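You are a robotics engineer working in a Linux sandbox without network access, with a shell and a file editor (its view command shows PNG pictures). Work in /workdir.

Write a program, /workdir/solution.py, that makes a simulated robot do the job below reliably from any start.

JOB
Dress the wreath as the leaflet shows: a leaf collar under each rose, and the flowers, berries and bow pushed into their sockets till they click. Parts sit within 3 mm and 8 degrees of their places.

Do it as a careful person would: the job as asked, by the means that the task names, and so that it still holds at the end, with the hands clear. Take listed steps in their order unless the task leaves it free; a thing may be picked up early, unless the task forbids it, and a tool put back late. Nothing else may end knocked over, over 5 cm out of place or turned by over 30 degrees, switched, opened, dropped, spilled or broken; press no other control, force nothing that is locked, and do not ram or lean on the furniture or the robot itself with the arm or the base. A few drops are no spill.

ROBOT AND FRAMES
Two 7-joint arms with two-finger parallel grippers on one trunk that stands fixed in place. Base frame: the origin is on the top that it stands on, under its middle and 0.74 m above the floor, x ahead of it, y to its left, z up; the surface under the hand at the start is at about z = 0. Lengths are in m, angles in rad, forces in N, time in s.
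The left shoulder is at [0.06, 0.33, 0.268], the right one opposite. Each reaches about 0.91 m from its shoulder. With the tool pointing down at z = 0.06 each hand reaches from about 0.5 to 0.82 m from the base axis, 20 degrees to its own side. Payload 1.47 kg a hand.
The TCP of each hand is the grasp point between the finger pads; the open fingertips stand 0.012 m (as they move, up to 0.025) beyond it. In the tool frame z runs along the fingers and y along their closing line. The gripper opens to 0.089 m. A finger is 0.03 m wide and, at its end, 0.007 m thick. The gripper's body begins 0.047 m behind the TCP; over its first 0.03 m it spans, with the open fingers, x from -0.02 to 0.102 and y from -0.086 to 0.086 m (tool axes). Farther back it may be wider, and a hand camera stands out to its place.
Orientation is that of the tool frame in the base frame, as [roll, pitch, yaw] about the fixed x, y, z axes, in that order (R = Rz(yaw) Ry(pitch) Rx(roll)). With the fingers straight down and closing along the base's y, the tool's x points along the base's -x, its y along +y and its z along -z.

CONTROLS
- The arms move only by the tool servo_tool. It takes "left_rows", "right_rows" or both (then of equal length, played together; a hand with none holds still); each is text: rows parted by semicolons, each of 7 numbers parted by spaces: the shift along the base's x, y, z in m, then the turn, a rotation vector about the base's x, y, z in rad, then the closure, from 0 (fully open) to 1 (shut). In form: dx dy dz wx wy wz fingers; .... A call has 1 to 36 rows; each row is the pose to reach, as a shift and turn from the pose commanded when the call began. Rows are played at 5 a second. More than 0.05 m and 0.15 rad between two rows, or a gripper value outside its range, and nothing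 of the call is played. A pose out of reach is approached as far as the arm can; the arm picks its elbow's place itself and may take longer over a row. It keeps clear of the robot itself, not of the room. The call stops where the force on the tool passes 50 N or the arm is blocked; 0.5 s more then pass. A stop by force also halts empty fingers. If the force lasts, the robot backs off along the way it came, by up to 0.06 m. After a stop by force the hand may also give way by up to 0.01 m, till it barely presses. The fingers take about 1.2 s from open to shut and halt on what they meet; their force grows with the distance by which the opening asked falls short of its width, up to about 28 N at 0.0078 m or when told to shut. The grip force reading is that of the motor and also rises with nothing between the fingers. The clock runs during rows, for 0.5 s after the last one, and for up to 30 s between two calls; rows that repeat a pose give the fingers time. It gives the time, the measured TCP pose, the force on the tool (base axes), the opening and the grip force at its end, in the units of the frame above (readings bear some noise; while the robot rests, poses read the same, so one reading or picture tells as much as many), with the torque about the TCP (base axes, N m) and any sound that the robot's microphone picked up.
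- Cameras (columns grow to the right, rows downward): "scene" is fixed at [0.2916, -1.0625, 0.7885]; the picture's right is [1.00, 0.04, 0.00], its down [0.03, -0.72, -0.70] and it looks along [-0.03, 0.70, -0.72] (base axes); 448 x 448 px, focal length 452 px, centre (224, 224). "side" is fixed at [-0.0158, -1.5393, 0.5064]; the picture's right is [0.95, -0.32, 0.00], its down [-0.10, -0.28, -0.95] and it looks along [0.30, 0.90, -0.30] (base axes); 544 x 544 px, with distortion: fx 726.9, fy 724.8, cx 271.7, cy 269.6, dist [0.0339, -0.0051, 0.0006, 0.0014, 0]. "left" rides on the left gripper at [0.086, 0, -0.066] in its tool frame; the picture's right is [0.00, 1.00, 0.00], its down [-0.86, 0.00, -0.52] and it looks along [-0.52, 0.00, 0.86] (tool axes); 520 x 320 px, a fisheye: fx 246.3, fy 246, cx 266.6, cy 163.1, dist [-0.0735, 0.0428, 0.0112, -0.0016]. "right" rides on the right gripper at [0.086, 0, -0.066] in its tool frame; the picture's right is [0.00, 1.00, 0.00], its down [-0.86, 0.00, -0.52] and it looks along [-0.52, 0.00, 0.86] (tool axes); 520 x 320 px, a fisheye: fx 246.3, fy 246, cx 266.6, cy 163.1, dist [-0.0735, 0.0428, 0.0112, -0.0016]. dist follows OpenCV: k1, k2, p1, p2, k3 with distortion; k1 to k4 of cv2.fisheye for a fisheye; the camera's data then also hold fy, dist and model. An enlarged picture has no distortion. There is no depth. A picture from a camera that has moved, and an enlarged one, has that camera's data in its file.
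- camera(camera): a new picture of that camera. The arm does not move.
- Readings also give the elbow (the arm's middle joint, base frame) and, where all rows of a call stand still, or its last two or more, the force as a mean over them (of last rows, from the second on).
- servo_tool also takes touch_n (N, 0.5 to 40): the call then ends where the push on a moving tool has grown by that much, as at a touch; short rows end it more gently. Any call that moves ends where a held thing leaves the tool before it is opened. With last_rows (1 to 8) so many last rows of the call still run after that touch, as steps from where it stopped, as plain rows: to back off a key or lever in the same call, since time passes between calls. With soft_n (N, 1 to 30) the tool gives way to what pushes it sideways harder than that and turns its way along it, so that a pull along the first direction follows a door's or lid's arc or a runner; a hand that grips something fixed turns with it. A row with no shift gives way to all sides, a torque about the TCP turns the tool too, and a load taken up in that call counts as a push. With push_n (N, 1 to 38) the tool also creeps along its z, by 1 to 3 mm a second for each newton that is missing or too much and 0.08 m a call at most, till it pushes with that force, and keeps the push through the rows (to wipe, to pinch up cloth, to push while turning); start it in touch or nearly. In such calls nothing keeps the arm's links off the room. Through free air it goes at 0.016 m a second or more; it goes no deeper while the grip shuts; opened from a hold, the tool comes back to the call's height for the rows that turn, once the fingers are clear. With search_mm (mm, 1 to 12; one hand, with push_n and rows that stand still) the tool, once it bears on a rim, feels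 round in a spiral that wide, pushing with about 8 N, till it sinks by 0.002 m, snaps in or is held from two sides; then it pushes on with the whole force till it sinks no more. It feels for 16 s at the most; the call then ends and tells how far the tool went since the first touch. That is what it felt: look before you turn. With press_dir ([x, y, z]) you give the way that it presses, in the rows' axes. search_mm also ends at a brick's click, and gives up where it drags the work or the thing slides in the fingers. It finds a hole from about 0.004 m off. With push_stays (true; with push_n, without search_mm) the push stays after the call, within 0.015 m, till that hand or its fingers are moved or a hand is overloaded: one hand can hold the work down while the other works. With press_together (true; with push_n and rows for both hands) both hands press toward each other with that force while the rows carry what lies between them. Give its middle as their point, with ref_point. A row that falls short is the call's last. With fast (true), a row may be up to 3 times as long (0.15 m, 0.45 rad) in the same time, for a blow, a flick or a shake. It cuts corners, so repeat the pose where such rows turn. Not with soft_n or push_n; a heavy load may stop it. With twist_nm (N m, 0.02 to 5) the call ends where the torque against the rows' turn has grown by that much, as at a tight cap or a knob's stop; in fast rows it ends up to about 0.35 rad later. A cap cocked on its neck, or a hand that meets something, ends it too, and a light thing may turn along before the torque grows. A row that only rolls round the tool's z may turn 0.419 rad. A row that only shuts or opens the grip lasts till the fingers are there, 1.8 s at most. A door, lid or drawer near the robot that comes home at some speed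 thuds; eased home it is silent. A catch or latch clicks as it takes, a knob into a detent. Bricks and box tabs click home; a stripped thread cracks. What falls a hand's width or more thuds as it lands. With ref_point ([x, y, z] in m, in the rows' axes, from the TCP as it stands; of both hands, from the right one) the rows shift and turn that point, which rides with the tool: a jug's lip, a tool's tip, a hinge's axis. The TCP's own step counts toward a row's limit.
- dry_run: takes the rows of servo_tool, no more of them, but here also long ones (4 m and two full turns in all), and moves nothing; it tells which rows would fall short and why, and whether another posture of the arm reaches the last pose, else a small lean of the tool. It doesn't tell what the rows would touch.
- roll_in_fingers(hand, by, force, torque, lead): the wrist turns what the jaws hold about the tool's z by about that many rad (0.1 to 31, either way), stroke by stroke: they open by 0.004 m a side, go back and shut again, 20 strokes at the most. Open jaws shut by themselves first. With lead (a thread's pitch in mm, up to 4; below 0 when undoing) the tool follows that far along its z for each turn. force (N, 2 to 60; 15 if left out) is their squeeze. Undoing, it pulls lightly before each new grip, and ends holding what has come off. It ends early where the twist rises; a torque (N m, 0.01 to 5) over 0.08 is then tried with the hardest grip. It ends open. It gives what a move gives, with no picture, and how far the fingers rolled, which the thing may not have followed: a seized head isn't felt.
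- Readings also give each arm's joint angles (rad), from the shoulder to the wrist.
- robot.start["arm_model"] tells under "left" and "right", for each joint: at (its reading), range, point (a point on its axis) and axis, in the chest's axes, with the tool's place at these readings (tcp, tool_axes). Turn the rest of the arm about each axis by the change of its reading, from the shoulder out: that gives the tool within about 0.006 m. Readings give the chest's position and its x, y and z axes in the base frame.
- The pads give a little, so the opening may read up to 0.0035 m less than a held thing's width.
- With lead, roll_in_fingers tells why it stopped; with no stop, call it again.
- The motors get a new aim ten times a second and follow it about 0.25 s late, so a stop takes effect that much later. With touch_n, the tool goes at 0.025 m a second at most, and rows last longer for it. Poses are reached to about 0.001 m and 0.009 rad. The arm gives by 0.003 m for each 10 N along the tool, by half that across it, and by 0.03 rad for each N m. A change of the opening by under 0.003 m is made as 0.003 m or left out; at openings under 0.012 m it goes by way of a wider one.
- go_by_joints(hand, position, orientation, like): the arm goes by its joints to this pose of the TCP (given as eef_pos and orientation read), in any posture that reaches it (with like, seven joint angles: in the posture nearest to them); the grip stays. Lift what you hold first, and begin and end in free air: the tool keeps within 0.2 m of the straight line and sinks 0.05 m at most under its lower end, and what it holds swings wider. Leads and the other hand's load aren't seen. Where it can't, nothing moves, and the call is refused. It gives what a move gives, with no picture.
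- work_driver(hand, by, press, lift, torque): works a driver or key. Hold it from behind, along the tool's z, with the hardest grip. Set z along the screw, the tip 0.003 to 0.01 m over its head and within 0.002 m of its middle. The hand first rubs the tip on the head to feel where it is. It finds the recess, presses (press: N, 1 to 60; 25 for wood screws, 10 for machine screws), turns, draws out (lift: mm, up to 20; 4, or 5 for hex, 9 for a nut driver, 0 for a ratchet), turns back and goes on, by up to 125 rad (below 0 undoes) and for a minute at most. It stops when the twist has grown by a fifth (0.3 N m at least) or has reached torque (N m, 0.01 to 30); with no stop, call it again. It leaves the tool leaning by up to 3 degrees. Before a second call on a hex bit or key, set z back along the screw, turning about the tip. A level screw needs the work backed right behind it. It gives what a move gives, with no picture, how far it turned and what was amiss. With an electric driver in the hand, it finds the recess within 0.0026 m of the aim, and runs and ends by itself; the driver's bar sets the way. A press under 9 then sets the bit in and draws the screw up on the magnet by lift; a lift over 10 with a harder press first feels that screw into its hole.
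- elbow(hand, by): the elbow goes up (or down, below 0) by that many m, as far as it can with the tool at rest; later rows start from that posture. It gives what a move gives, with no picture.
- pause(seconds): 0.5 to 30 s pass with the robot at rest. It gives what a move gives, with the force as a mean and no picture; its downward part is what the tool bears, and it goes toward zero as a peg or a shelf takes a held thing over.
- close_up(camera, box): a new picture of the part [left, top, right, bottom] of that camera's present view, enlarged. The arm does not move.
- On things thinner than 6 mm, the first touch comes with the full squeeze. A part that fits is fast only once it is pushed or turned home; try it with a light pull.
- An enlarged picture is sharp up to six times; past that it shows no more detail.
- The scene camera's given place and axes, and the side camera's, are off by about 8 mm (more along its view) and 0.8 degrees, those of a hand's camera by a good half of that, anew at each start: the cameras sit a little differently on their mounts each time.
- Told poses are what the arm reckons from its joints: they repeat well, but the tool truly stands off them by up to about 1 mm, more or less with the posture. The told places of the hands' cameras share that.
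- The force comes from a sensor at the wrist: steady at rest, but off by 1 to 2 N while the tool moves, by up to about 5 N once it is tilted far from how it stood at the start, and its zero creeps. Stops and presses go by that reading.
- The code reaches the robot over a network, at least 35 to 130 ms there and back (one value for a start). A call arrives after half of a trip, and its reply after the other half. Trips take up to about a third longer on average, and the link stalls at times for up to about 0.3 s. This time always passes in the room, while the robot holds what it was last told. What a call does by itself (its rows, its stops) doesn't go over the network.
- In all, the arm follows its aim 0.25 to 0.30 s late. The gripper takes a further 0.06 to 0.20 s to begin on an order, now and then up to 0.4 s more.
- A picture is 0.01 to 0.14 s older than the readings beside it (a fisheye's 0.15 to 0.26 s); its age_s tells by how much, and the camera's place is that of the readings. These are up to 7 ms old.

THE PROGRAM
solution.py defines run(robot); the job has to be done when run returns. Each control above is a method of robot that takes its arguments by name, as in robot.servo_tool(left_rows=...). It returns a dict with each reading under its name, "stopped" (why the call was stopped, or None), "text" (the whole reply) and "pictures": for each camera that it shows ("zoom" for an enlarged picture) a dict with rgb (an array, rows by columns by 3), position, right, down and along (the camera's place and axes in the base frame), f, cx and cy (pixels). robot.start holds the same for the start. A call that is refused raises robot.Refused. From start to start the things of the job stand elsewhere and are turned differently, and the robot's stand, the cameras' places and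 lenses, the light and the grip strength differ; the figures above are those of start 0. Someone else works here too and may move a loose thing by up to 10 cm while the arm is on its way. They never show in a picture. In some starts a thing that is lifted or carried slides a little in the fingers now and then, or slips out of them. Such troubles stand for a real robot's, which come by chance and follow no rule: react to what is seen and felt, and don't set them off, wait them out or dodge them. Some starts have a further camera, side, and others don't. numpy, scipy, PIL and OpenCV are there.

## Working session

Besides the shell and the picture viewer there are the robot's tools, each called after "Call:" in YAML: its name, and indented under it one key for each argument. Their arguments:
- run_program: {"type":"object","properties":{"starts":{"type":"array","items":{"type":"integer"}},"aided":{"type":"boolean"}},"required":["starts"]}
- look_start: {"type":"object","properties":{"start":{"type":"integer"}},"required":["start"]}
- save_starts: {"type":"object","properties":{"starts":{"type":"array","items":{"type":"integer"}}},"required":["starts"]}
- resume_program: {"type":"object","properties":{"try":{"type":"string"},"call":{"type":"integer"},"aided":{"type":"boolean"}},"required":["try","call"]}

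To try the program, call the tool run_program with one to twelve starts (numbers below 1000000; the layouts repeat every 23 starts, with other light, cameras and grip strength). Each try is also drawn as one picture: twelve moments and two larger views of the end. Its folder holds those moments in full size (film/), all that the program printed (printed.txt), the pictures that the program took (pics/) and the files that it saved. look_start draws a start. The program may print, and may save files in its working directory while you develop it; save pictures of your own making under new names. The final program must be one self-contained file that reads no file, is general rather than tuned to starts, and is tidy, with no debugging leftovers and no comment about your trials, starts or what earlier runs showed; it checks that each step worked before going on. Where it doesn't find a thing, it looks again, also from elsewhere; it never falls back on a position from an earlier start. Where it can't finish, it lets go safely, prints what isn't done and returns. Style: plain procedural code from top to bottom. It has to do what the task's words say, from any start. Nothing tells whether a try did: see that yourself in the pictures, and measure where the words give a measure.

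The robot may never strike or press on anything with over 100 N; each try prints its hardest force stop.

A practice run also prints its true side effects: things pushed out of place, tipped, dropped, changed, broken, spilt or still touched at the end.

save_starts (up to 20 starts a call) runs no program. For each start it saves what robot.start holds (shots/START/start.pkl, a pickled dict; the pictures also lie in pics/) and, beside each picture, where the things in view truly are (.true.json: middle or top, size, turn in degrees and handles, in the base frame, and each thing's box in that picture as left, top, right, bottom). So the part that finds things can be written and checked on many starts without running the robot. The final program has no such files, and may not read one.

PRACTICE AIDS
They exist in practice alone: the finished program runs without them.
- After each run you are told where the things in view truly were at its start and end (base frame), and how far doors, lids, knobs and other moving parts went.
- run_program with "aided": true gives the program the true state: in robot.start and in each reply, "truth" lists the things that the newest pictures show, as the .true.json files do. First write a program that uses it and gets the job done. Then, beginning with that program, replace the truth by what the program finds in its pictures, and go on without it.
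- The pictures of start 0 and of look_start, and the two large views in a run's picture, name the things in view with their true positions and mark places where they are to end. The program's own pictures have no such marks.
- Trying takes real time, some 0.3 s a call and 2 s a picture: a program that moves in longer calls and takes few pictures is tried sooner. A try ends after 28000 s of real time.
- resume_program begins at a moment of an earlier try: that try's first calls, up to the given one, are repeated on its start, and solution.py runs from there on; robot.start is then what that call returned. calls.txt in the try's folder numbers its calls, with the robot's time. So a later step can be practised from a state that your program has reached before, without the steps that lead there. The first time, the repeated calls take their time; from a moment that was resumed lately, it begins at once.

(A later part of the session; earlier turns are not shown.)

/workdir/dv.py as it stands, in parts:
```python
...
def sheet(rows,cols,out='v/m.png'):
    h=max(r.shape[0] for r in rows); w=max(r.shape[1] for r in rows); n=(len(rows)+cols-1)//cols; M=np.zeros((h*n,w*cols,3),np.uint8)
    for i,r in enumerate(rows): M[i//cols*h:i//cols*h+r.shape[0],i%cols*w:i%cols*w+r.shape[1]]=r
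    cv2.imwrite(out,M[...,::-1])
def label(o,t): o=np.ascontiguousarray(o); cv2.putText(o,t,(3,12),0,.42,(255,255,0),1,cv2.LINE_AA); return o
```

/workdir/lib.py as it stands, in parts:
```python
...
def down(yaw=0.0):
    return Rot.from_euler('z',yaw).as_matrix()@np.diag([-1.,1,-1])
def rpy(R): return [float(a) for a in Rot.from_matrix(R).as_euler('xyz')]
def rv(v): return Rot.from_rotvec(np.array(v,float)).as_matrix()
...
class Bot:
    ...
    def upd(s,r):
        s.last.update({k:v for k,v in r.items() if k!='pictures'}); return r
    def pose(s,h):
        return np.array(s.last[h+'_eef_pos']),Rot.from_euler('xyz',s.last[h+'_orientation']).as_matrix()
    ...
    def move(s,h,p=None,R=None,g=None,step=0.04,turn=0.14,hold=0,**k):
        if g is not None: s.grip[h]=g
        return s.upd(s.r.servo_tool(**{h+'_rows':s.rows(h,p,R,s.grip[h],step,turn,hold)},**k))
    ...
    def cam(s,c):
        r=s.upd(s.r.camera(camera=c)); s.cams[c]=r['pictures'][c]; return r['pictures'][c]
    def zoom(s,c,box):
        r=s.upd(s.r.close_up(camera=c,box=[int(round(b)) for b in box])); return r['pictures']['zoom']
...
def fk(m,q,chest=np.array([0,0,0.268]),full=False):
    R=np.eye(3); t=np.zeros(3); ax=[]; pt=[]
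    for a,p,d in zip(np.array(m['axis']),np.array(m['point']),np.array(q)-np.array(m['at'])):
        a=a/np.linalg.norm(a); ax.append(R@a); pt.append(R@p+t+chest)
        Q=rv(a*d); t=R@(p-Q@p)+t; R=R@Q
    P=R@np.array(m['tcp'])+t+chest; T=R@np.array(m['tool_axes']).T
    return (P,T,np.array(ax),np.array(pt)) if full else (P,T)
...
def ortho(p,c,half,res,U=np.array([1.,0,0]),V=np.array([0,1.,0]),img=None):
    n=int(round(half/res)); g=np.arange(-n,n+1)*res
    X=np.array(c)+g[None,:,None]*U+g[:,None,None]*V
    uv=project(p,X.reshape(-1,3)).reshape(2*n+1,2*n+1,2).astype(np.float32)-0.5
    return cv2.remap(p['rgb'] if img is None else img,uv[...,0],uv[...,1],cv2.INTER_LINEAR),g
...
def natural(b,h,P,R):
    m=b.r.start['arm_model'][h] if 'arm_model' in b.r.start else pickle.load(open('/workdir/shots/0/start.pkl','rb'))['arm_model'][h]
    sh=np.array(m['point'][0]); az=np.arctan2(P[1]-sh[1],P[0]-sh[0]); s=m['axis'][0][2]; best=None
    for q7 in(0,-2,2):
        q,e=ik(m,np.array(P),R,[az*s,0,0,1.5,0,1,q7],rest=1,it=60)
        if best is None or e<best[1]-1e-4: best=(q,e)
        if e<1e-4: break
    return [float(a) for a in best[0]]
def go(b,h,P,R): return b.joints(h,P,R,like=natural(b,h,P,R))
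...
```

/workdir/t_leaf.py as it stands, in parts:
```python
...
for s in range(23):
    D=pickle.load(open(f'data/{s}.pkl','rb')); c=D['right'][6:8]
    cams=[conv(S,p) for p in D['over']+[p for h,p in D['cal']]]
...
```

View /workdir/v/m.png

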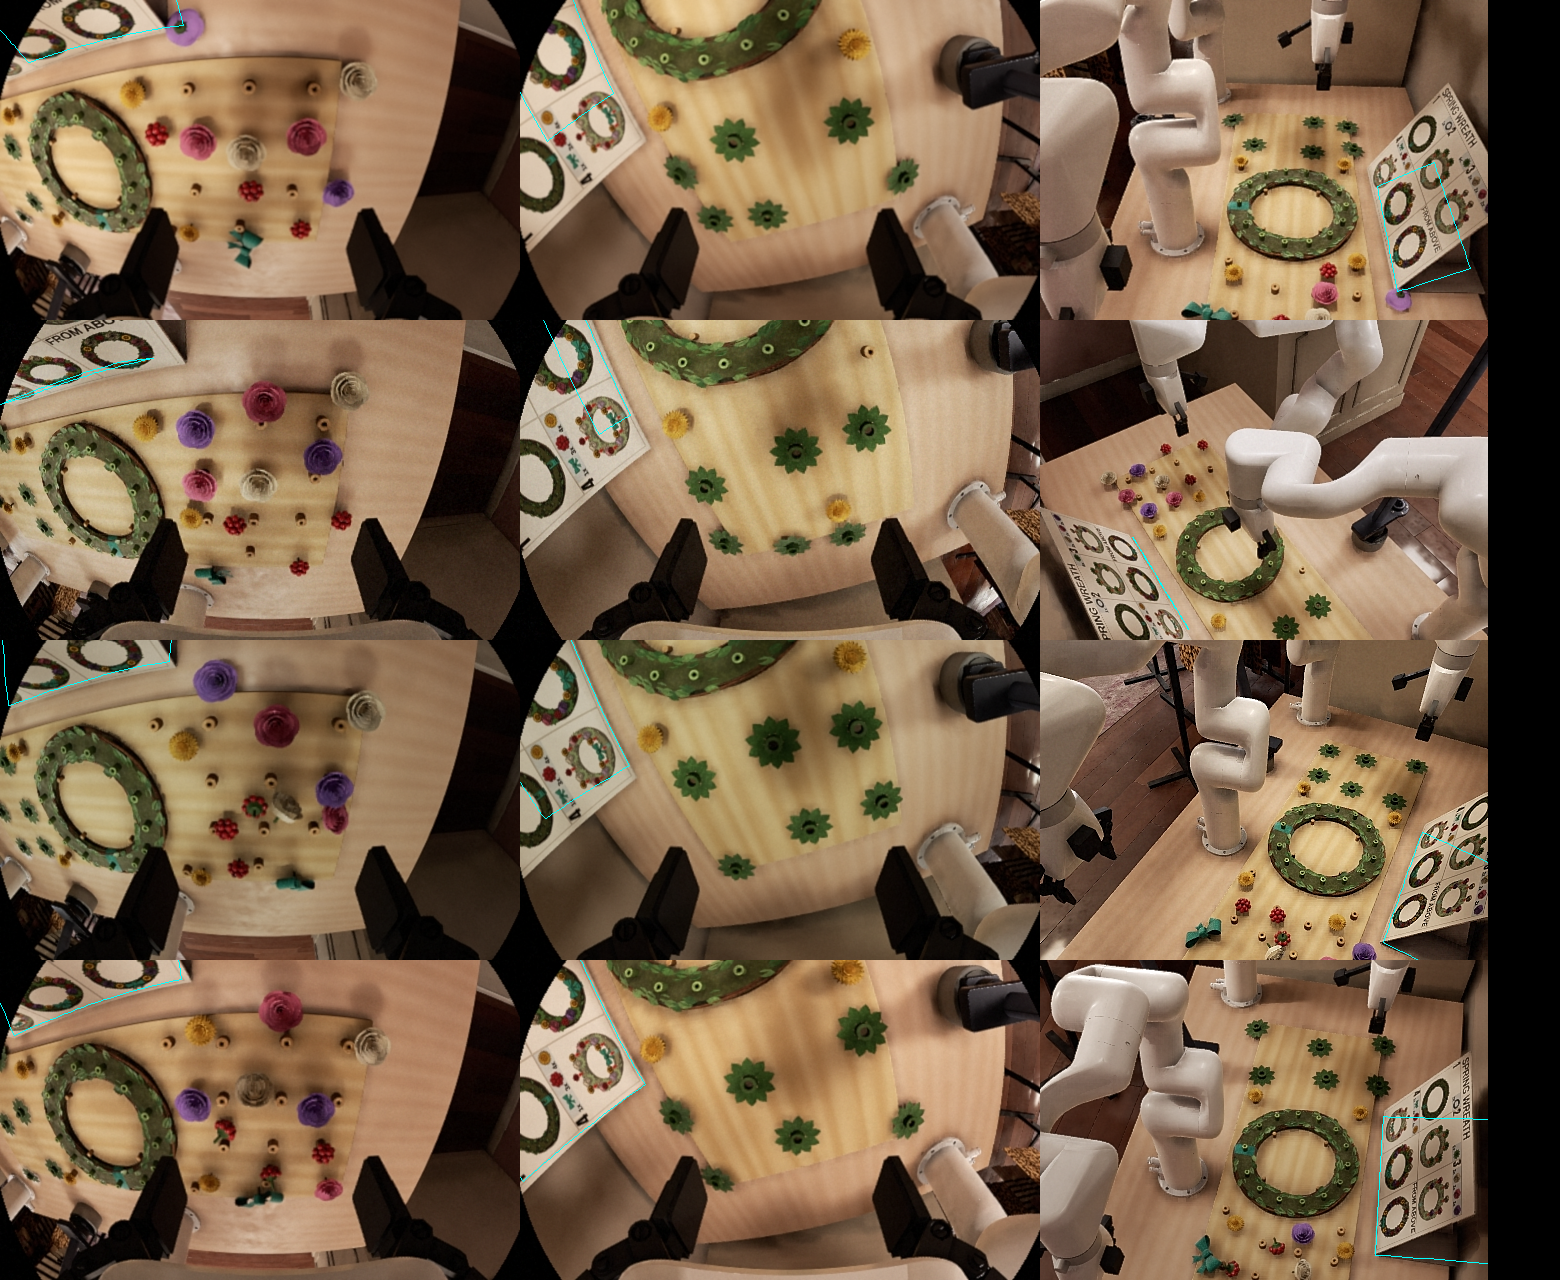

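```bash
cd /workdir && python3 - <<'E'
import pickle,numpy as np
np.set_printoptions(precision=4,suppress=True,linewidth=170)
d=pickle.load(open('shots/0/start.pkl','rb'))
for k,v in d['arm_model']['right'].items(): print(k,np.array(v).tolist())
print([k for k in d if k not in('pictures','arm_model')]); print(d['chest position'],d['chest axes']); print({k:v for k,v in d['pictures']['right'].items() if k!='rgb'})
for s in range(23):
    d=pickle.load(open(f'shots/{s}/start.pkl','rb')); print(s,d['left_eef_pos'],d['right_eef_pos'],d['right_orientation'][2],np.array(d['right_joint angles'])[[2,6]],np.array(d['left_joint angles'])[[2,6]],d['arm_model']['right']['point'][0],round(d['pictures']['right']['f']),d['pictures']['right']['rgb'].shape)
E
cat > solution.py <<'E'
import sys; sys.path.insert(0,'/workdir')
from lib import *
def run(robot):
    b=Bot(robot); out={}
    def settle(): b.upd(robot.pause(seconds=.5))
    go(b,'left',[.25,.40,.33],down(np.pi))
    out['leaf']=[]
    for P,yaw in([.33,-.45,.27],.5),([.33,-.05,.27],-.5):
        go(b,'right',P,down(yaw)@rv([0,np.radians(-25),0])); settle(); out['leaf'].append(b.cam('right'))
    out['hand']=[]
    go(b,'left',[.33,.33,.22],down(-np.pi/2)@rv([0,np.radians(-50),0]))
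    for yaw,g in(np.pi,0),(np.pi,.5),(np.pi/2,.5),(3*np.pi/2,.5):
        go(b,'right',[.33,-.05,.14],down(yaw)); b.move('right',g=g,hold=6); out['hand'].append((b.pose('right'),b.last['right_grip_width'],b.cam('left'),b.zoom('left',[110,0,420,310])))
    pickle.dump(out,open('views.pkl','wb'))
E
```

```text
at [-1.39382, -0.26459, -0.14015, 2.14379, -0.03892, 1.26083, 1.6249]
range [[-3.05433, 3.05433], [-2.02458, 2.05949], [-3.05433, 3.05433], [-0.05236, 3.15905], [-3.05433, 3.05433], [-1.65806, 3.10669], [-3.05433, 3.05433]]
point [[0.06, -0.33, 0.0], [0.06, -0.33, 0.0], [0.0465, -0.2546, 0.2828], [0.0481, -0.3053, 0.2964], [0.0639, -0.6547, 0.2655], [0.0639, -0.6547, 0.2655], [0.0679, -0.7305, 0.1684]]
axis [[0.0, 0.0, 1.0], [0.9844, 0.1761, 0.0], [-0.046, 0.2574, 0.9652], [0.9985, 0.0417, 0.0365], [0.0509, -0.9508, -0.3057], [0.9986, 0.0536, -0.0005], [-0.0005, 0.0006, -1.0]]
slides [False, False, False, False, False, False, False]
tcp [0.0678, -0.7304, 0.0186]
tool_axes [[-1.0, 0.0005, 0.0005], [0.0005, 1.0, 0.0006], [-0.0005, 0.0006, -1.0]]
['stopped', 'text', 'clock', 'left_eef_pos', 'left_orientation', 'left_ft_force', 'left_wrist_torque', 'left_grip_width', 'left_grip_force', 'left_joint angles', 'left_elbow', 'right_eef_pos', 'right_orientation', 'right_ft_force', 'right_wrist_torque', 'right_grip_width', 'right_grip_force', 'right_joint angles', 'right_elbow', 'chest position', 'chest axes']
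[0.0002, 0.0002, 0.268] [[1.0, -0.0002, 0.0], [0.0002, 1.0, 0.0], [0.0, 0.0, 1.0]]
{'position': array([-0.0191, -0.7303,  0.3528]), 'right': array([0.0003, 1.    , 0.0007]), 'down': array([ 0.8566, -0.0006,  0.5161]), 'along': array([ 0.5161,  0.0005, -0.8566]), 'f': 246.3, 'cx': 266.6, 'cy': 163.1, 'fy': 246.0, 'dist': array([-0.0735,  0.0428,  0.0112, -0.0016]), 'model': 'fisheye', 'age_s': 0.202}
0 [0.3888, -0.051, 0.2813] [0.0677, -0.7303, 0.2866] -3.142 [-0.14   1.625] [ 0.098 -2.274] [0.06, -0.33, 0.0] 246 (320, 520, 3)
1 [0.3874, -0.0549, 0.2898] [0.3677, -0.4471, 0.3177] 3.141 [0.419 2.545] [ 0.099 -2.271] [0.06, -0.33, 0.0] 246 (320, 520, 3)
2 [0.4621, -0.0109, 0.3032] [0.068, -0.7304, 0.3492] 3.141 [-0.14   1.625] [ 0.134 -2.423] [0.06, -0.33, 0.0] 246 (320, 520, 3)
3 [0.4618, -0.0223, 0.3377] [0.0685, -0.7305, 0.3326] -3.141 [-0.04  1.6 ] [ 0.199 -2.396] [0.06, -0.33, 0.0] 246 (320, 520, 3)
4 [0.459, -0.0632, 0.2324] [0.1862, -0.7103, 0.3563] -3.142 [-0.047  1.902] [ 0.175 -2.325] [0.06, -0.33, 0.0] 246 (320, 520, 3)
5 [0.4625, -0.0146, 0.3432] [0.0683, -0.7304, 0.2929] -3.141 [-0.019  1.597] [ 0.295 -2.395] [0.06, -0.33, 0.0] 246 (320, 520, 3)
6 [0.4561, -0.0797, 0.2666] [0.0685, -0.731, 0.3269] -3.14 [-0.143  1.627] [ 0.106 -2.318] [0.06, -0.33, 0.0] 246 (320, 520, 3)
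7 [0.4632, -0.0043, 0.3485] [0.3317, -0.5027, 0.3623] 3.142 [0.23  2.445] [ 0.281 -2.417] [0.06, -0.33, 0.0] 246 (320, 520, 3)
8 [0.3859, -0.0673, 0.3077] [0.0681, -0.7305, 0.3624] -3.141 [-0.021  1.597] [ 0.045 -2.253] [0.06, -0.33, 0.0] 246 (320, 520, 3)
9 [0.3894, -0.0422, 0.3193] [0.0683, -0.7304, 0.3416] 3.141 [-0.141  1.627] [ 0.086 -2.292] [0.06, -0.33, 0.0] 246 (320, 520, 3)
10 [0.4542, -0.0867, 0.2865] [0.342, -0.529, 0.3423] -3.141 [0.265 2.405] [ 0.077 -2.313] [0.06, -0.33, 0.0] 246 (320, 520, 3)
11 [0.4555, -0.0852, 0.2783] [0.1859, -0.7101, 0.3618] 3.142 [-0.054  1.904] [ 0.106 -2.309] [0.06, -0.33, 0.0] 246 (320, 520, 3)
12 [0.5025, -0.0123, 0.2859] [0.0686, -0.7303, 0.3177] 3.141 [-0.03   1.599] [ 0.37  -2.414] [0.06, -0.33, 0.0] 246 (320, 520, 3)
13 [0.4598, -0.0541, 0.2321] [0.0685, -0.7304, 0.2861] -3.141 [-0.017  1.595] [ 0.091 -2.358] [0.06, -0.33, 0.0] 246 (320, 520, 3)
14 [0.4622, -0.0255, 0.3058] [0.0689, -0.7307, 0.28] -3.14 [-0.019  1.597] [ 0.311 -2.372] [0.06, -0.33, 0.0] 246 (320, 520, 3)
15 [0.39, -0.0361, 0.276] [0.0686, -0.7312, 0.3427] -3.14 [-0.141  1.621] [ 0.091 -2.3  ] [0.06, -0.33, 0.0] 246 (320, 520, 3)
16 [0.3888, -0.0451, 0.2857] [0.0682, -0.7305, 0.2693] 3.141 [-0.03   1.599] [ 0.094 -2.286] [0.06, -0.33, 0.0] 246 (320, 520, 3)
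17 [0.3847, -0.0724, 0.3084] [0.3344, -0.5078, 0.3622] 3.142 [0.321 2.391] [ 0.106 -2.239] [0.06, -0.33, 0.0] 246 (320, 520, 3)
18 [0.4603, -0.049, 0.2667] [0.0682, -0.7303, 0.2646] 3.142 [-0.063  1.606] [ 0.124 -2.361] [0.06, -0.33, 0.0] 246 (320, 520, 3)
19 [0.3882, -0.0552, 0.3241] [0.3352, -0.5027, 0.2957] 3.14 [0.291 2.426] [ 0.077 -2.271] [0.06, -0.33, 0.0] 246 (320, 520, 3)
20 [0.4625, -0.019, 0.3084] [0.0685, -0.7305, 0.3269] -3.142 [-0.03   1.599] [ 0.304 -2.388] [0.06, -0.33, 0.0] 246 (320, 520, 3)
21 [0.4577, -0.068, 0.2324] [0.3497, -0.4602, 0.3444] -3.14 [0.347 2.512] [ 0.141 -2.323] [0.06, -0.33, 0.0] 246 (320, 520, 3)
22 [0.5038, -0.0097, 0.2906] [0.3395, -0.5041, 0.3546] 3.14 [0.286 2.433] [ 0.389 -2.414] [0.06, -0.33, 0.0] 246 (320, 520, 3)
```

Call:
run_program:
  starts: [0,12]

```text
start 0: the program ran to its end; ended at 34 s after 24 calls; force stops 0; side effects: none; picture: runs/010_start0/film.png
truly, at the start (base frame, m): leaf collar middle [0.22, 0.04, 0.016], turned -90.0 degrees; leaf collar middle [0.144, 0.173, 0.014], turned -56.0 degrees; leaf collar middle [0.389, 0.013, 0.016], turned 155.0 degrees; leaf collar middle [0.398, 0.168, 0.016], turned 100.0 degrees; leaf collar middle [0.507, 0.034, 0.016], turned -110.0 degrees; leaf collar middle [0.499, 0.148, 0.016], turned -7.0 degrees; yellow mum middle [0.19, -0.07, 0.031], turned -90.0 degrees; purple rose middle [0.553, -0.488, 0.023], turned 54.0 degrees; berry pick middle [0.407, -0.44, 0.031], turned -81.0 degrees; pink rose middle [0.403, -0.65, 0.032], turned 120.0 degrees; yellow mum middle [0.47, -0.07, 0.031], turned -90.0 degrees; cream rose middle [0.482, -0.717, 0.023], turned 105.0 degrees; berry pick middle [0.309, -0.575, 0.031], turned -82.0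 degrees; cream rose middle [0.38, -0.57, 0.034], turned -90.0 degrees; yellow mum middle [0.206, -0.454, 0.029], turned -78.0 degrees; pink rose middle [0.396, -0.504, 0.032], turned -104.0 degrees
truly, at the end (base frame, m): leaf collar middle [0.22, 0.04, 0.016], turned -90.0 degrees; leaf collar middle [0.144, 0.173, 0.014], turned -56.0 degrees; leaf collar middle [0.389, 0.013, 0.016], turned 155.0 degrees; leaf collar middle [0.398, 0.168, 0.016], turned 100.0 degrees; leaf collar middle [0.507, 0.034, 0.016], turned -110.0 degrees; leaf collar middle [0.499, 0.148, 0.016], turned -7.0 degrees; yellow mum middle [0.19, -0.07, 0.031], turned -90.0 degrees; purple rose middle [0.553, -0.488, 0.023], turned 54.0 degrees; berry pick middle [0.407, -0.44, 0.031], turned -81.0 degrees; pink rose middle [0.403, -0.65, 0.032], turned 120.0 degrees; yellow mum middle [0.47, -0.07, 0.031], turned -90.0 degrees; cream rose middle [0.482, -0.717, 0.023], turned 105.0 degrees; berry pick middle [0.309, -0.575, 0.031], turned -82.0 degrees; cream rose middle [0.38, -0.57, 0.034], turned -90.0 degrees; yellow mum middle [0.206, -0.454, 0.029], turned -78.0 degrees; pink rose middle [0.396, -0.504, 0.032], turned -104.0 degrees

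start 12: the program ran to its end; ended at 33 s after 24 calls; force stops 0; side effects: none; picture: runs/010_start12/film.png
truly, at the start (base frame, m): leaf collar middle [0.168, 0.044, 0.016], turned 169.0 degrees; leaf collar middle [0.22, 0.152, 0.016], turned -73.0 degrees; leaf collar middle [0.39, -0.025, 0.016], turned -97.0 degrees; leaf collar middle [0.364, 0.183, 0.016], turned 101.0 degrees; leaf collar middle [0.491, 0.033, 0.016], turned 159.0 degrees; leaf collar middle [0.492, 0.202, 0.016], turned 100.0 degrees; yellow mum middle [0.171, -0.042, 0.029], turned 81.0 degrees; purple rose middle [0.465, -0.49, 0.034], turned -90.0 degrees; berry pick middle [0.233, -0.67, 0.031], turned -45.0 degrees; pink rose middle [0.4, -0.597, 0.032], turned 10.0 degrees; yellow mum middle [0.47, -0.07, 0.031], turned -90.0 degrees; cream rose middle [0.519, -0.685, 0.023], turned 79.0 degrees; berry pick middle [0.331, -0.584, 0.031], turned 50.0 degrees; cream rose middle [0.308, -0.713, 0.023], turned 167.0 degrees; yellow mum middle [0.19, -0.41, 0.031], turned -90.0 degrees; pink rose middle [0.335, -0.453, 0.032], turned 109.0 degrees
truly, at the end (base frame, m): leaf collar middle [0.168, 0.044, 0.016], turned 169.0 degrees; leaf collar middle [0.22, 0.152, 0.016], turned -73.0 degrees; leaf collar middle [0.39, -0.025, 0.016], turned -97.0 degrees; leaf collar middle [0.364, 0.183, 0.016], turned 101.0 degrees; leaf collar middle [0.491, 0.033, 0.016], turned 159.0 degrees; leaf collar middle [0.492, 0.202, 0.016], turned 100.0 degrees; yellow mum middle [0.171, -0.042, 0.029], turned 81.0 degrees; purple rose middle [0.465, -0.49, 0.034], turned -90.0 degrees; berry pick middle [0.233, -0.67, 0.031], turned -45.0 degrees; pink rose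 middle [0.4, -0.597, 0.032], turned 10.0 degrees; yellow mum middle [0.47, -0.07, 0.031], turned -90.0 degrees; cream rose middle [0.519, -0.685, 0.023], turned 79.0 degrees; berry pick middle [0.331, -0.584, 0.031], turned 50.0 degrees; cream rose middle [0.308, -0.713, 0.023], turned 167.0 degrees; yellow mum middle [0.19, -0.41, 0.031], turned -90.0 degrees; pink rose middle [0.335, -0.453, 0.032], turned 109.0 degrees
```

```bash
cd /workdir && python3 - <<'E'
from dv import *
import lib
V=pickle.load(open('runs/010_start0/views.pkl','rb')); V2=pickle.load(open('runs/010_start12/views.pkl','rb'))
rows=[]
for (P,R),w,f,z in V['hand']:
    print(P,w,z['position'],z['along'])
    # view in the vertical plane through the tool axis, 1 px = 1 mm
    o,g=lib.ortho(f,P+[0,0,.09],.2,.0009,np.array([-1.,0,0]),np.array([0,0,-1.])); o=(255*(o/255.)**.55).astype(np.uint8)
    for t in np.arange(-.2,.21,.05):
        k=int((t+.2)/.0009); o[k,::4]=(0,255,255); o[::4,k]=(0,255,255)
    rows.append(o)
top=np.hstack(rows); L=np.hstack([p['rgb'] for p in V['leaf']+V2['leaf']]); L=cv2.resize(L,(top.shape[1],int(L.shape[0]*top.shape[1]/L.shape[1])))
cv2.imwrite('v/m.png',np.vstack([top,L])[...,::-1])
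E
```

```text
[ 0.3304 -0.0497  0.1404] 0.0888 [0.3594 0.4228 0.3323] [-0.5277 -0.4597 -0.7143]
[ 0.3304 -0.0497  0.1403] 0.0444 [0.3594 0.4228 0.3323] [-0.5277 -0.4597 -0.7143]
[ 0.3295 -0.05    0.1398] 0.0444 [0.3594 0.4228 0.3323] [-0.5277 -0.4597 -0.7143]
[ 0.3301 -0.0499  0.1406] 0.0444 [0.3594 0.4228 0.3323] [-0.5277 -0.4597 -0.7143]
```

View /workdir/v/m.png

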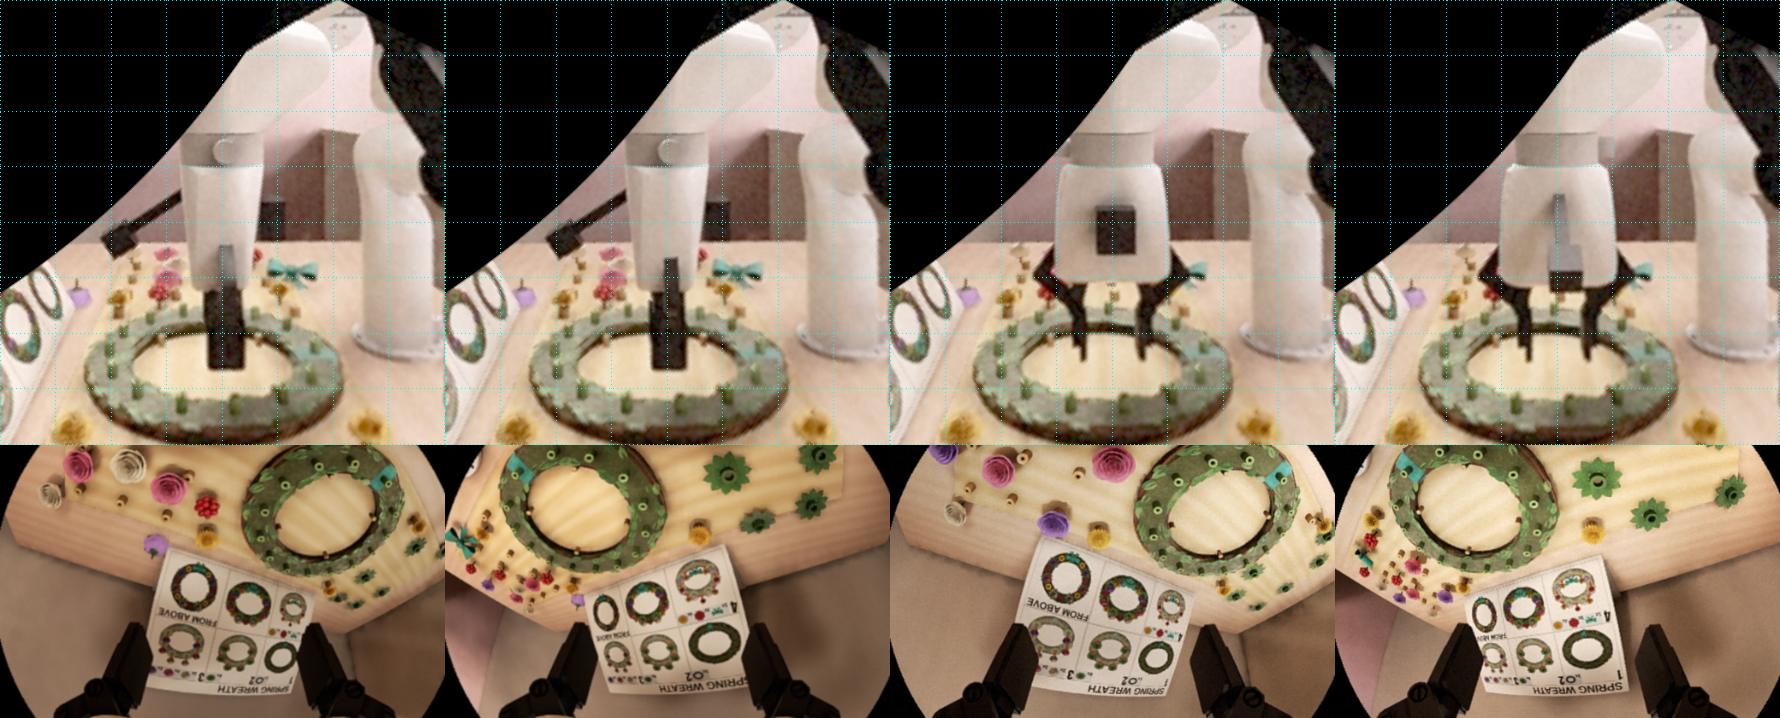

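```bash
cd /workdir && cut -c1-330 runs/010_start0/calls.txt | sed -n 7,14p; ls runs/010_start0
```

```text
7 11.6 s camera
8 13.0 s go_by_joints
9 16.4 s go_by_joints
10 18.4 s servo_tool
11 18.5 s camera
12 18.6 s close_up
13 19.4 s go_by_joints
14 22.3 s servo_tool
calls.txt
film
film.png
pics
printed.txt
solution.py
views.pkl
```

```bash
cd /workdir && cat > solution.py <<'E'
import sys; sys.path.insert(0,'/workdir')
from lib import *
def run(robot):
    b=Bot(robot); R=down(-np.pi/2)@rv([0,np.radians(-50),0]); P=[.33,.33,.22]
    print(natural(b,'left',P,R),rpy(R))
    r=go(b,'left',P,R); print(r['text'])
    r=robot.pause(seconds=1); print(r['text'][:600])
E
```

```text
(no output)
```

Call:
resume_program:
  try: "010_start0"
  call: 7

```text
start 0: the program ran to its end; ended at 15 s after 2 calls; force stops 0; side effects: none; picture: runs/011_start0/film.png
truly, at the start (base frame, m): leaf collar middle [0.22, 0.04, 0.016], turned -90.0 degrees; leaf collar middle [0.144, 0.173, 0.014], turned -56.0 degrees; leaf collar middle [0.389, 0.013, 0.016], turned 155.0 degrees; leaf collar middle [0.398, 0.168, 0.016], turned 100.0 degrees; leaf collar middle [0.507, 0.034, 0.016], turned -110.0 degrees; leaf collar middle [0.499, 0.148, 0.016], turned -7.0 degrees; yellow mum middle [0.19, -0.07, 0.031], turned -90.0 degrees; purple rose middle [0.553, -0.488, 0.023], turned 54.0 degrees; berry pick middle [0.407, -0.44, 0.031], turned -81.0 degrees; pink rose middle [0.403, -0.65, 0.032], turned 120.0 degrees; yellow mum middle [0.47, -0.07, 0.031], turned -90.0 degrees; cream rose middle [0.482, -0.717, 0.023], turned 105.0 degrees; berry pick middle [0.309, -0.575, 0.031], turned -82.0 degrees; cream rose middle [0.38, -0.57, 0.034],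 turned -90.0 degrees; yellow mum middle [0.206, -0.454, 0.029], turned -78.0 degrees; pink rose middle [0.396, -0.504, 0.032], turned -104.0 degrees
truly, at the end (base frame, m): leaf collar middle [0.22, 0.04, 0.016], turned -90.0 degrees; leaf collar middle [0.144, 0.173, 0.014], turned -56.0 degrees; leaf collar middle [0.389, 0.013, 0.016], turned 155.0 degrees; leaf collar middle [0.398, 0.168, 0.016], turned 100.0 degrees; leaf collar middle [0.507, 0.034, 0.016], turned -110.0 degrees; leaf collar middle [0.499, 0.148, 0.016], turned -7.0 degrees; yellow mum middle [0.19, -0.07, 0.031], turned -90.0 degrees; purple rose middle [0.553, -0.488, 0.023], turned 54.0 degrees; berry pick middle [0.407, -0.44, 0.031], turned -81.0 degrees; pink rose middle [0.403, -0.65, 0.032], turned 120.0 degrees; yellow mum middle [0.47, -0.07, 0.031], turned -90.0 degrees; cream rose middle [0.482, -0.717, 0.023], turned 105.0 degrees; berry pick middle [0.309, -0.575, 0.031], turned -82.0 degrees; cream rose middle [0.38, -0.57, 0.034], turned -90.0 degrees; yellow mum middle [0.206, -0.454, 0.029], turned -78.0 degrees; pink rose middle [0.396, -0.504, 0.032], turned -104.0 degrees
[-0.5597945136955711, -0.36516561640213074, -0.04418021436701887, 2.564749401856722, 0.6712533389848505, 1.5370562721471805, 0.7375727852173537] [-3.1415926535897927, 0.8726646259971647, 1.570796326794897]
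clock: 13.1
left_eef_pos: [0.2841, 0.36, 0.2814]
left_orientation: [2.899, 0.243, 0.513]
left_ft_force: [0.1, 0.5, 0.0]
left_wrist_torque: [-0.07, 0.01, 0.01]
left_grip_width: 0.0888
left_grip_force: 0.0
left_joint angles: [-0.426, -0.731, 0.002, 2.498, 0.264, 1.595, 0.096]
left_elbow: [-0.0818, 0.2648, 0.521]
right_eef_pos: [0.3298, -0.0498, 0.2703]
right_orientation: [-3.142, 0.44, 2.642]
right_ft_force: [-0.2, 0.0, 0.0]
right_wrist_torque: [0.0, -0.02, 0.02]
right_grip_width: 0.0888
right_grip_force: 0.0
right_joint angles: [0.956, -0.332, 0.077, 2.307, -0.449, 1.182, -1.438]
right_elbow: [0.0301, -0.365, 0.5621]
the left forearm leant on something, up to 104 N
chest position: [0.0002, 0.0002, 0.268]
chest axes: [[1.0, 0.0, 0.0], [0.0, 1.0, 0.0001], [0.0, -0.0001, 1.0]]
hardest press of base, trunk or arm so far: 54 N
stops so far: 1
stopped (left hand): the arm was blocked; the commanded pose is now the measured one
clock: 14.7
left_eef_pos: [0.284, 0.3601, 0.2814]
left_orientation: [2.899, 0.243, 0.511]
left_ft_force: [0.1, 0.5, 0.0]
left_mean force: [0.13, 0.53, -0.02]
left_wrist_torque: [-0.07, 0.02, 0.0]
left_grip_width: 0.0888
left_grip_force: 0.0
left_joint angles: [-0.424, -0.731, 0.002, 2.498, 0.264, 1.593, 0.094]
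left_elbow: [-0.083, 0.2648, 0.5211]
right_eef_pos: [0.3299, -0.0499, 0.2703]
right_orientation: [-3.142, 0.438, 2.642]
right_ft_force: [-0.2, -0.2, 0.0]
right_mean force: [-0.18, -0.09, 0.05]
right_wrist_torque: [0.03, -0.02, 0.03]
right_grip_width: 0.0888
right_grip_force: 0.1
right_jo
```

```bash
cd /workdir && python3 - <<'E'
from dv import *
import lib
rows=[]
for s in (0,1,12):
    d=pickle.load(open(f'shots/{s}/start.pkl','rb')); D=pickle.load(open(f'data/{s}.pkl','rb'))
    for p in (d['pictures']['scene'],d['pictures']['left']):
        o,g=lib.ortho(p,[.3,-.1,0],.9,.003); o=(255*(o/255.)**.6).astype(np.uint8)
        for t in np.arange(-.9,.91,.1):
            k=min(600,int((t+.9)/.003)); o[k,::5]=(0,255,255); o[::5,k]=(0,255,255)
            cv2.putText(o,'%.1f'%(t+.3),(k,10),0,.3,(255,255,0)); cv2.putText(o,'%.1f'%(t-.1),(0,k),0,.3,(255,255,0))
        rows.append(o)
sheet(rows,3)
m=pickle.load(open('shots/0/start.pkl','rb'))['arm_model']['left']
print(lib.fk(m,[-0.426, -0.731, 0.002, 2.498, 0.264, 1.595, 0.096],full=True)[3])
E
```

```text
[[ 0.06    0.33    0.268 ]
 [ 0.06    0.33    0.268 ]
 [-0.1182  0.2492  0.4862]
 [-0.0825  0.2652  0.5212]
 [ 0.2374  0.4098  0.5305]
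 [ 0.2374  0.4098  0.5305]
 [ 0.2968  0.4084  0.4226]]
```

View /workdir/v/m.png

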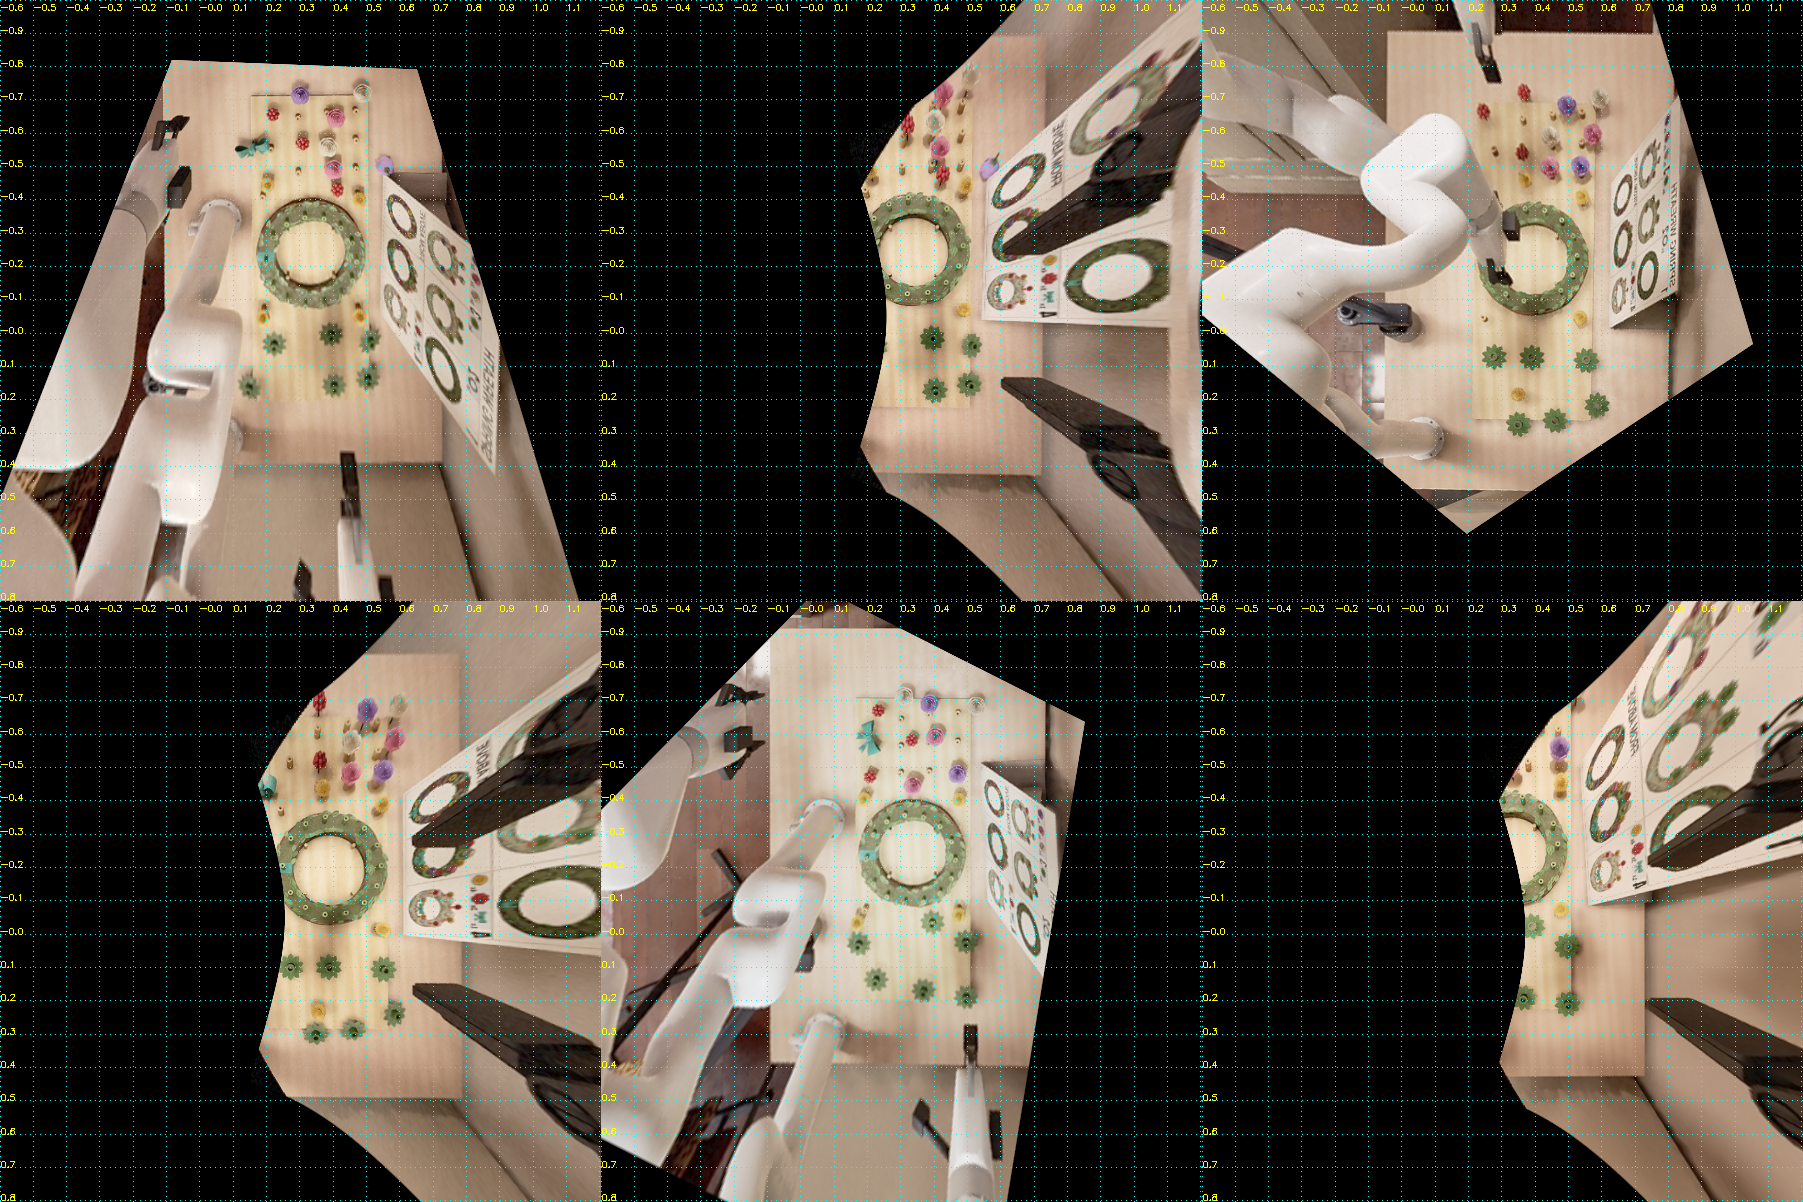

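View /workdir/runs/011_start0/film.png

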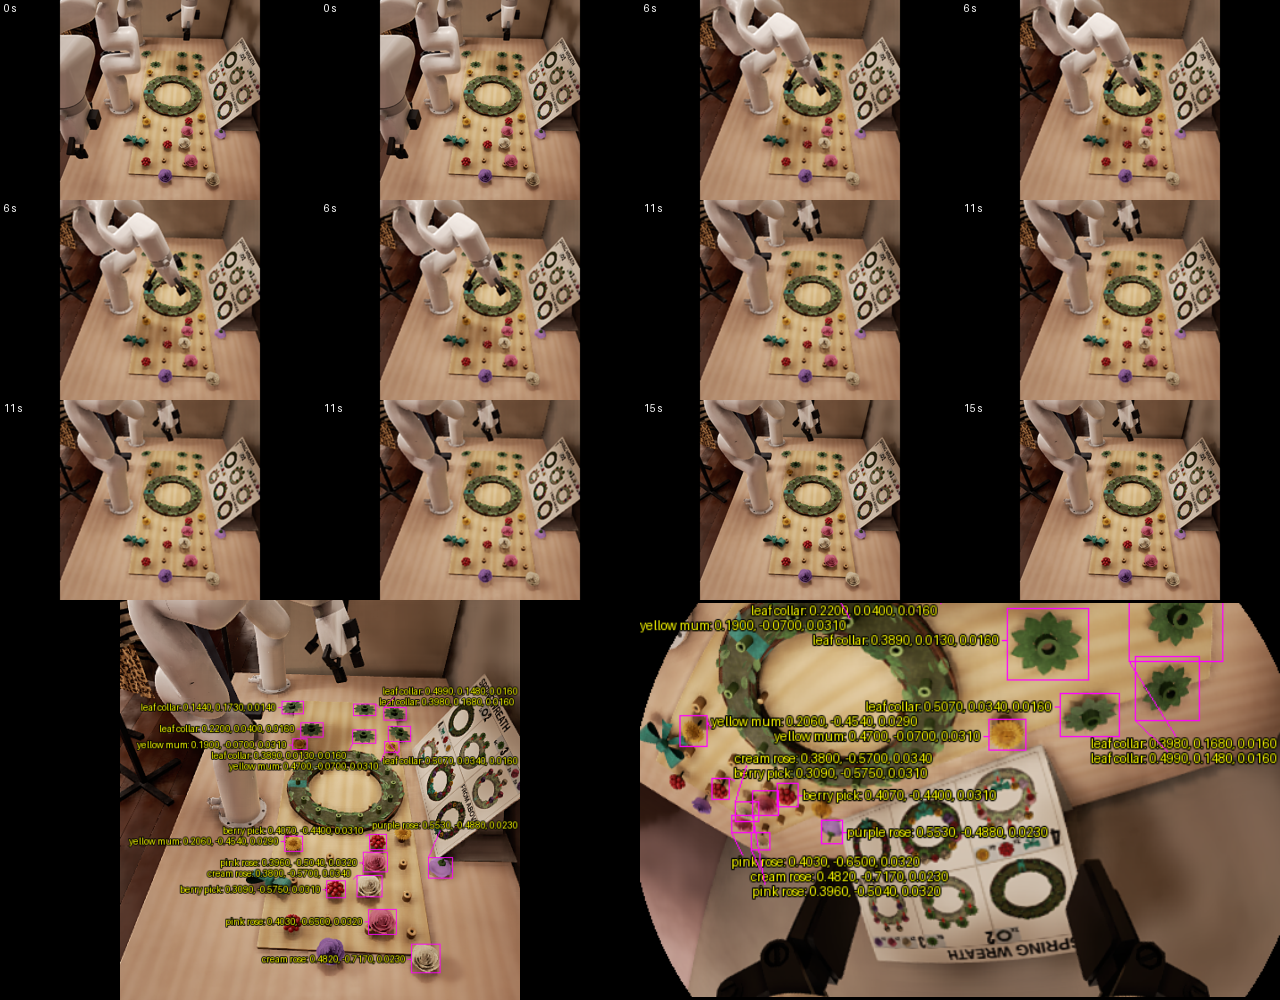

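```bash
cd /workdir
python3 - <<'E'
from dv import *
import lib
rows=[]
for s in range(23):
    d=pickle.load(open(f'shots/{s}/start.pkl','rb')); D=pickle.load(open(f'data/{s}.pkl','rb')); c=D['right'][6:8]
    o,g=lib.ortho(d['pictures']['left'],[c[0]+.3,c[1]+.6,0],.3,.003); o=(255*(o/255.)**.6).astype(np.uint8)
    o[int((.3+.065)/.003),::3]=(0,255,255); o[::3,int((.3+.08)/.003)]=(0,255,255); rows.append(label(o,str(s)))
sheet(rows,8); A=cv2.imread('v/m.png')
B=np.hstack([cv2.resize((255*(pickle.load(open(f'shots/{s}/start.pkl','rb'))['pictures']['side']['rgb']/255.)**.6).astype(np.uint8)[...,::-1],(402,402)) for s in [s for s in range(23) if 'side' in pickle.load(open(f'shots/{s}/start.pkl','rb'))['pictures']][:4]])
cv2.imwrite('v/m.png',np.vstack([A,B]))
E
```

```text
(no output)
```

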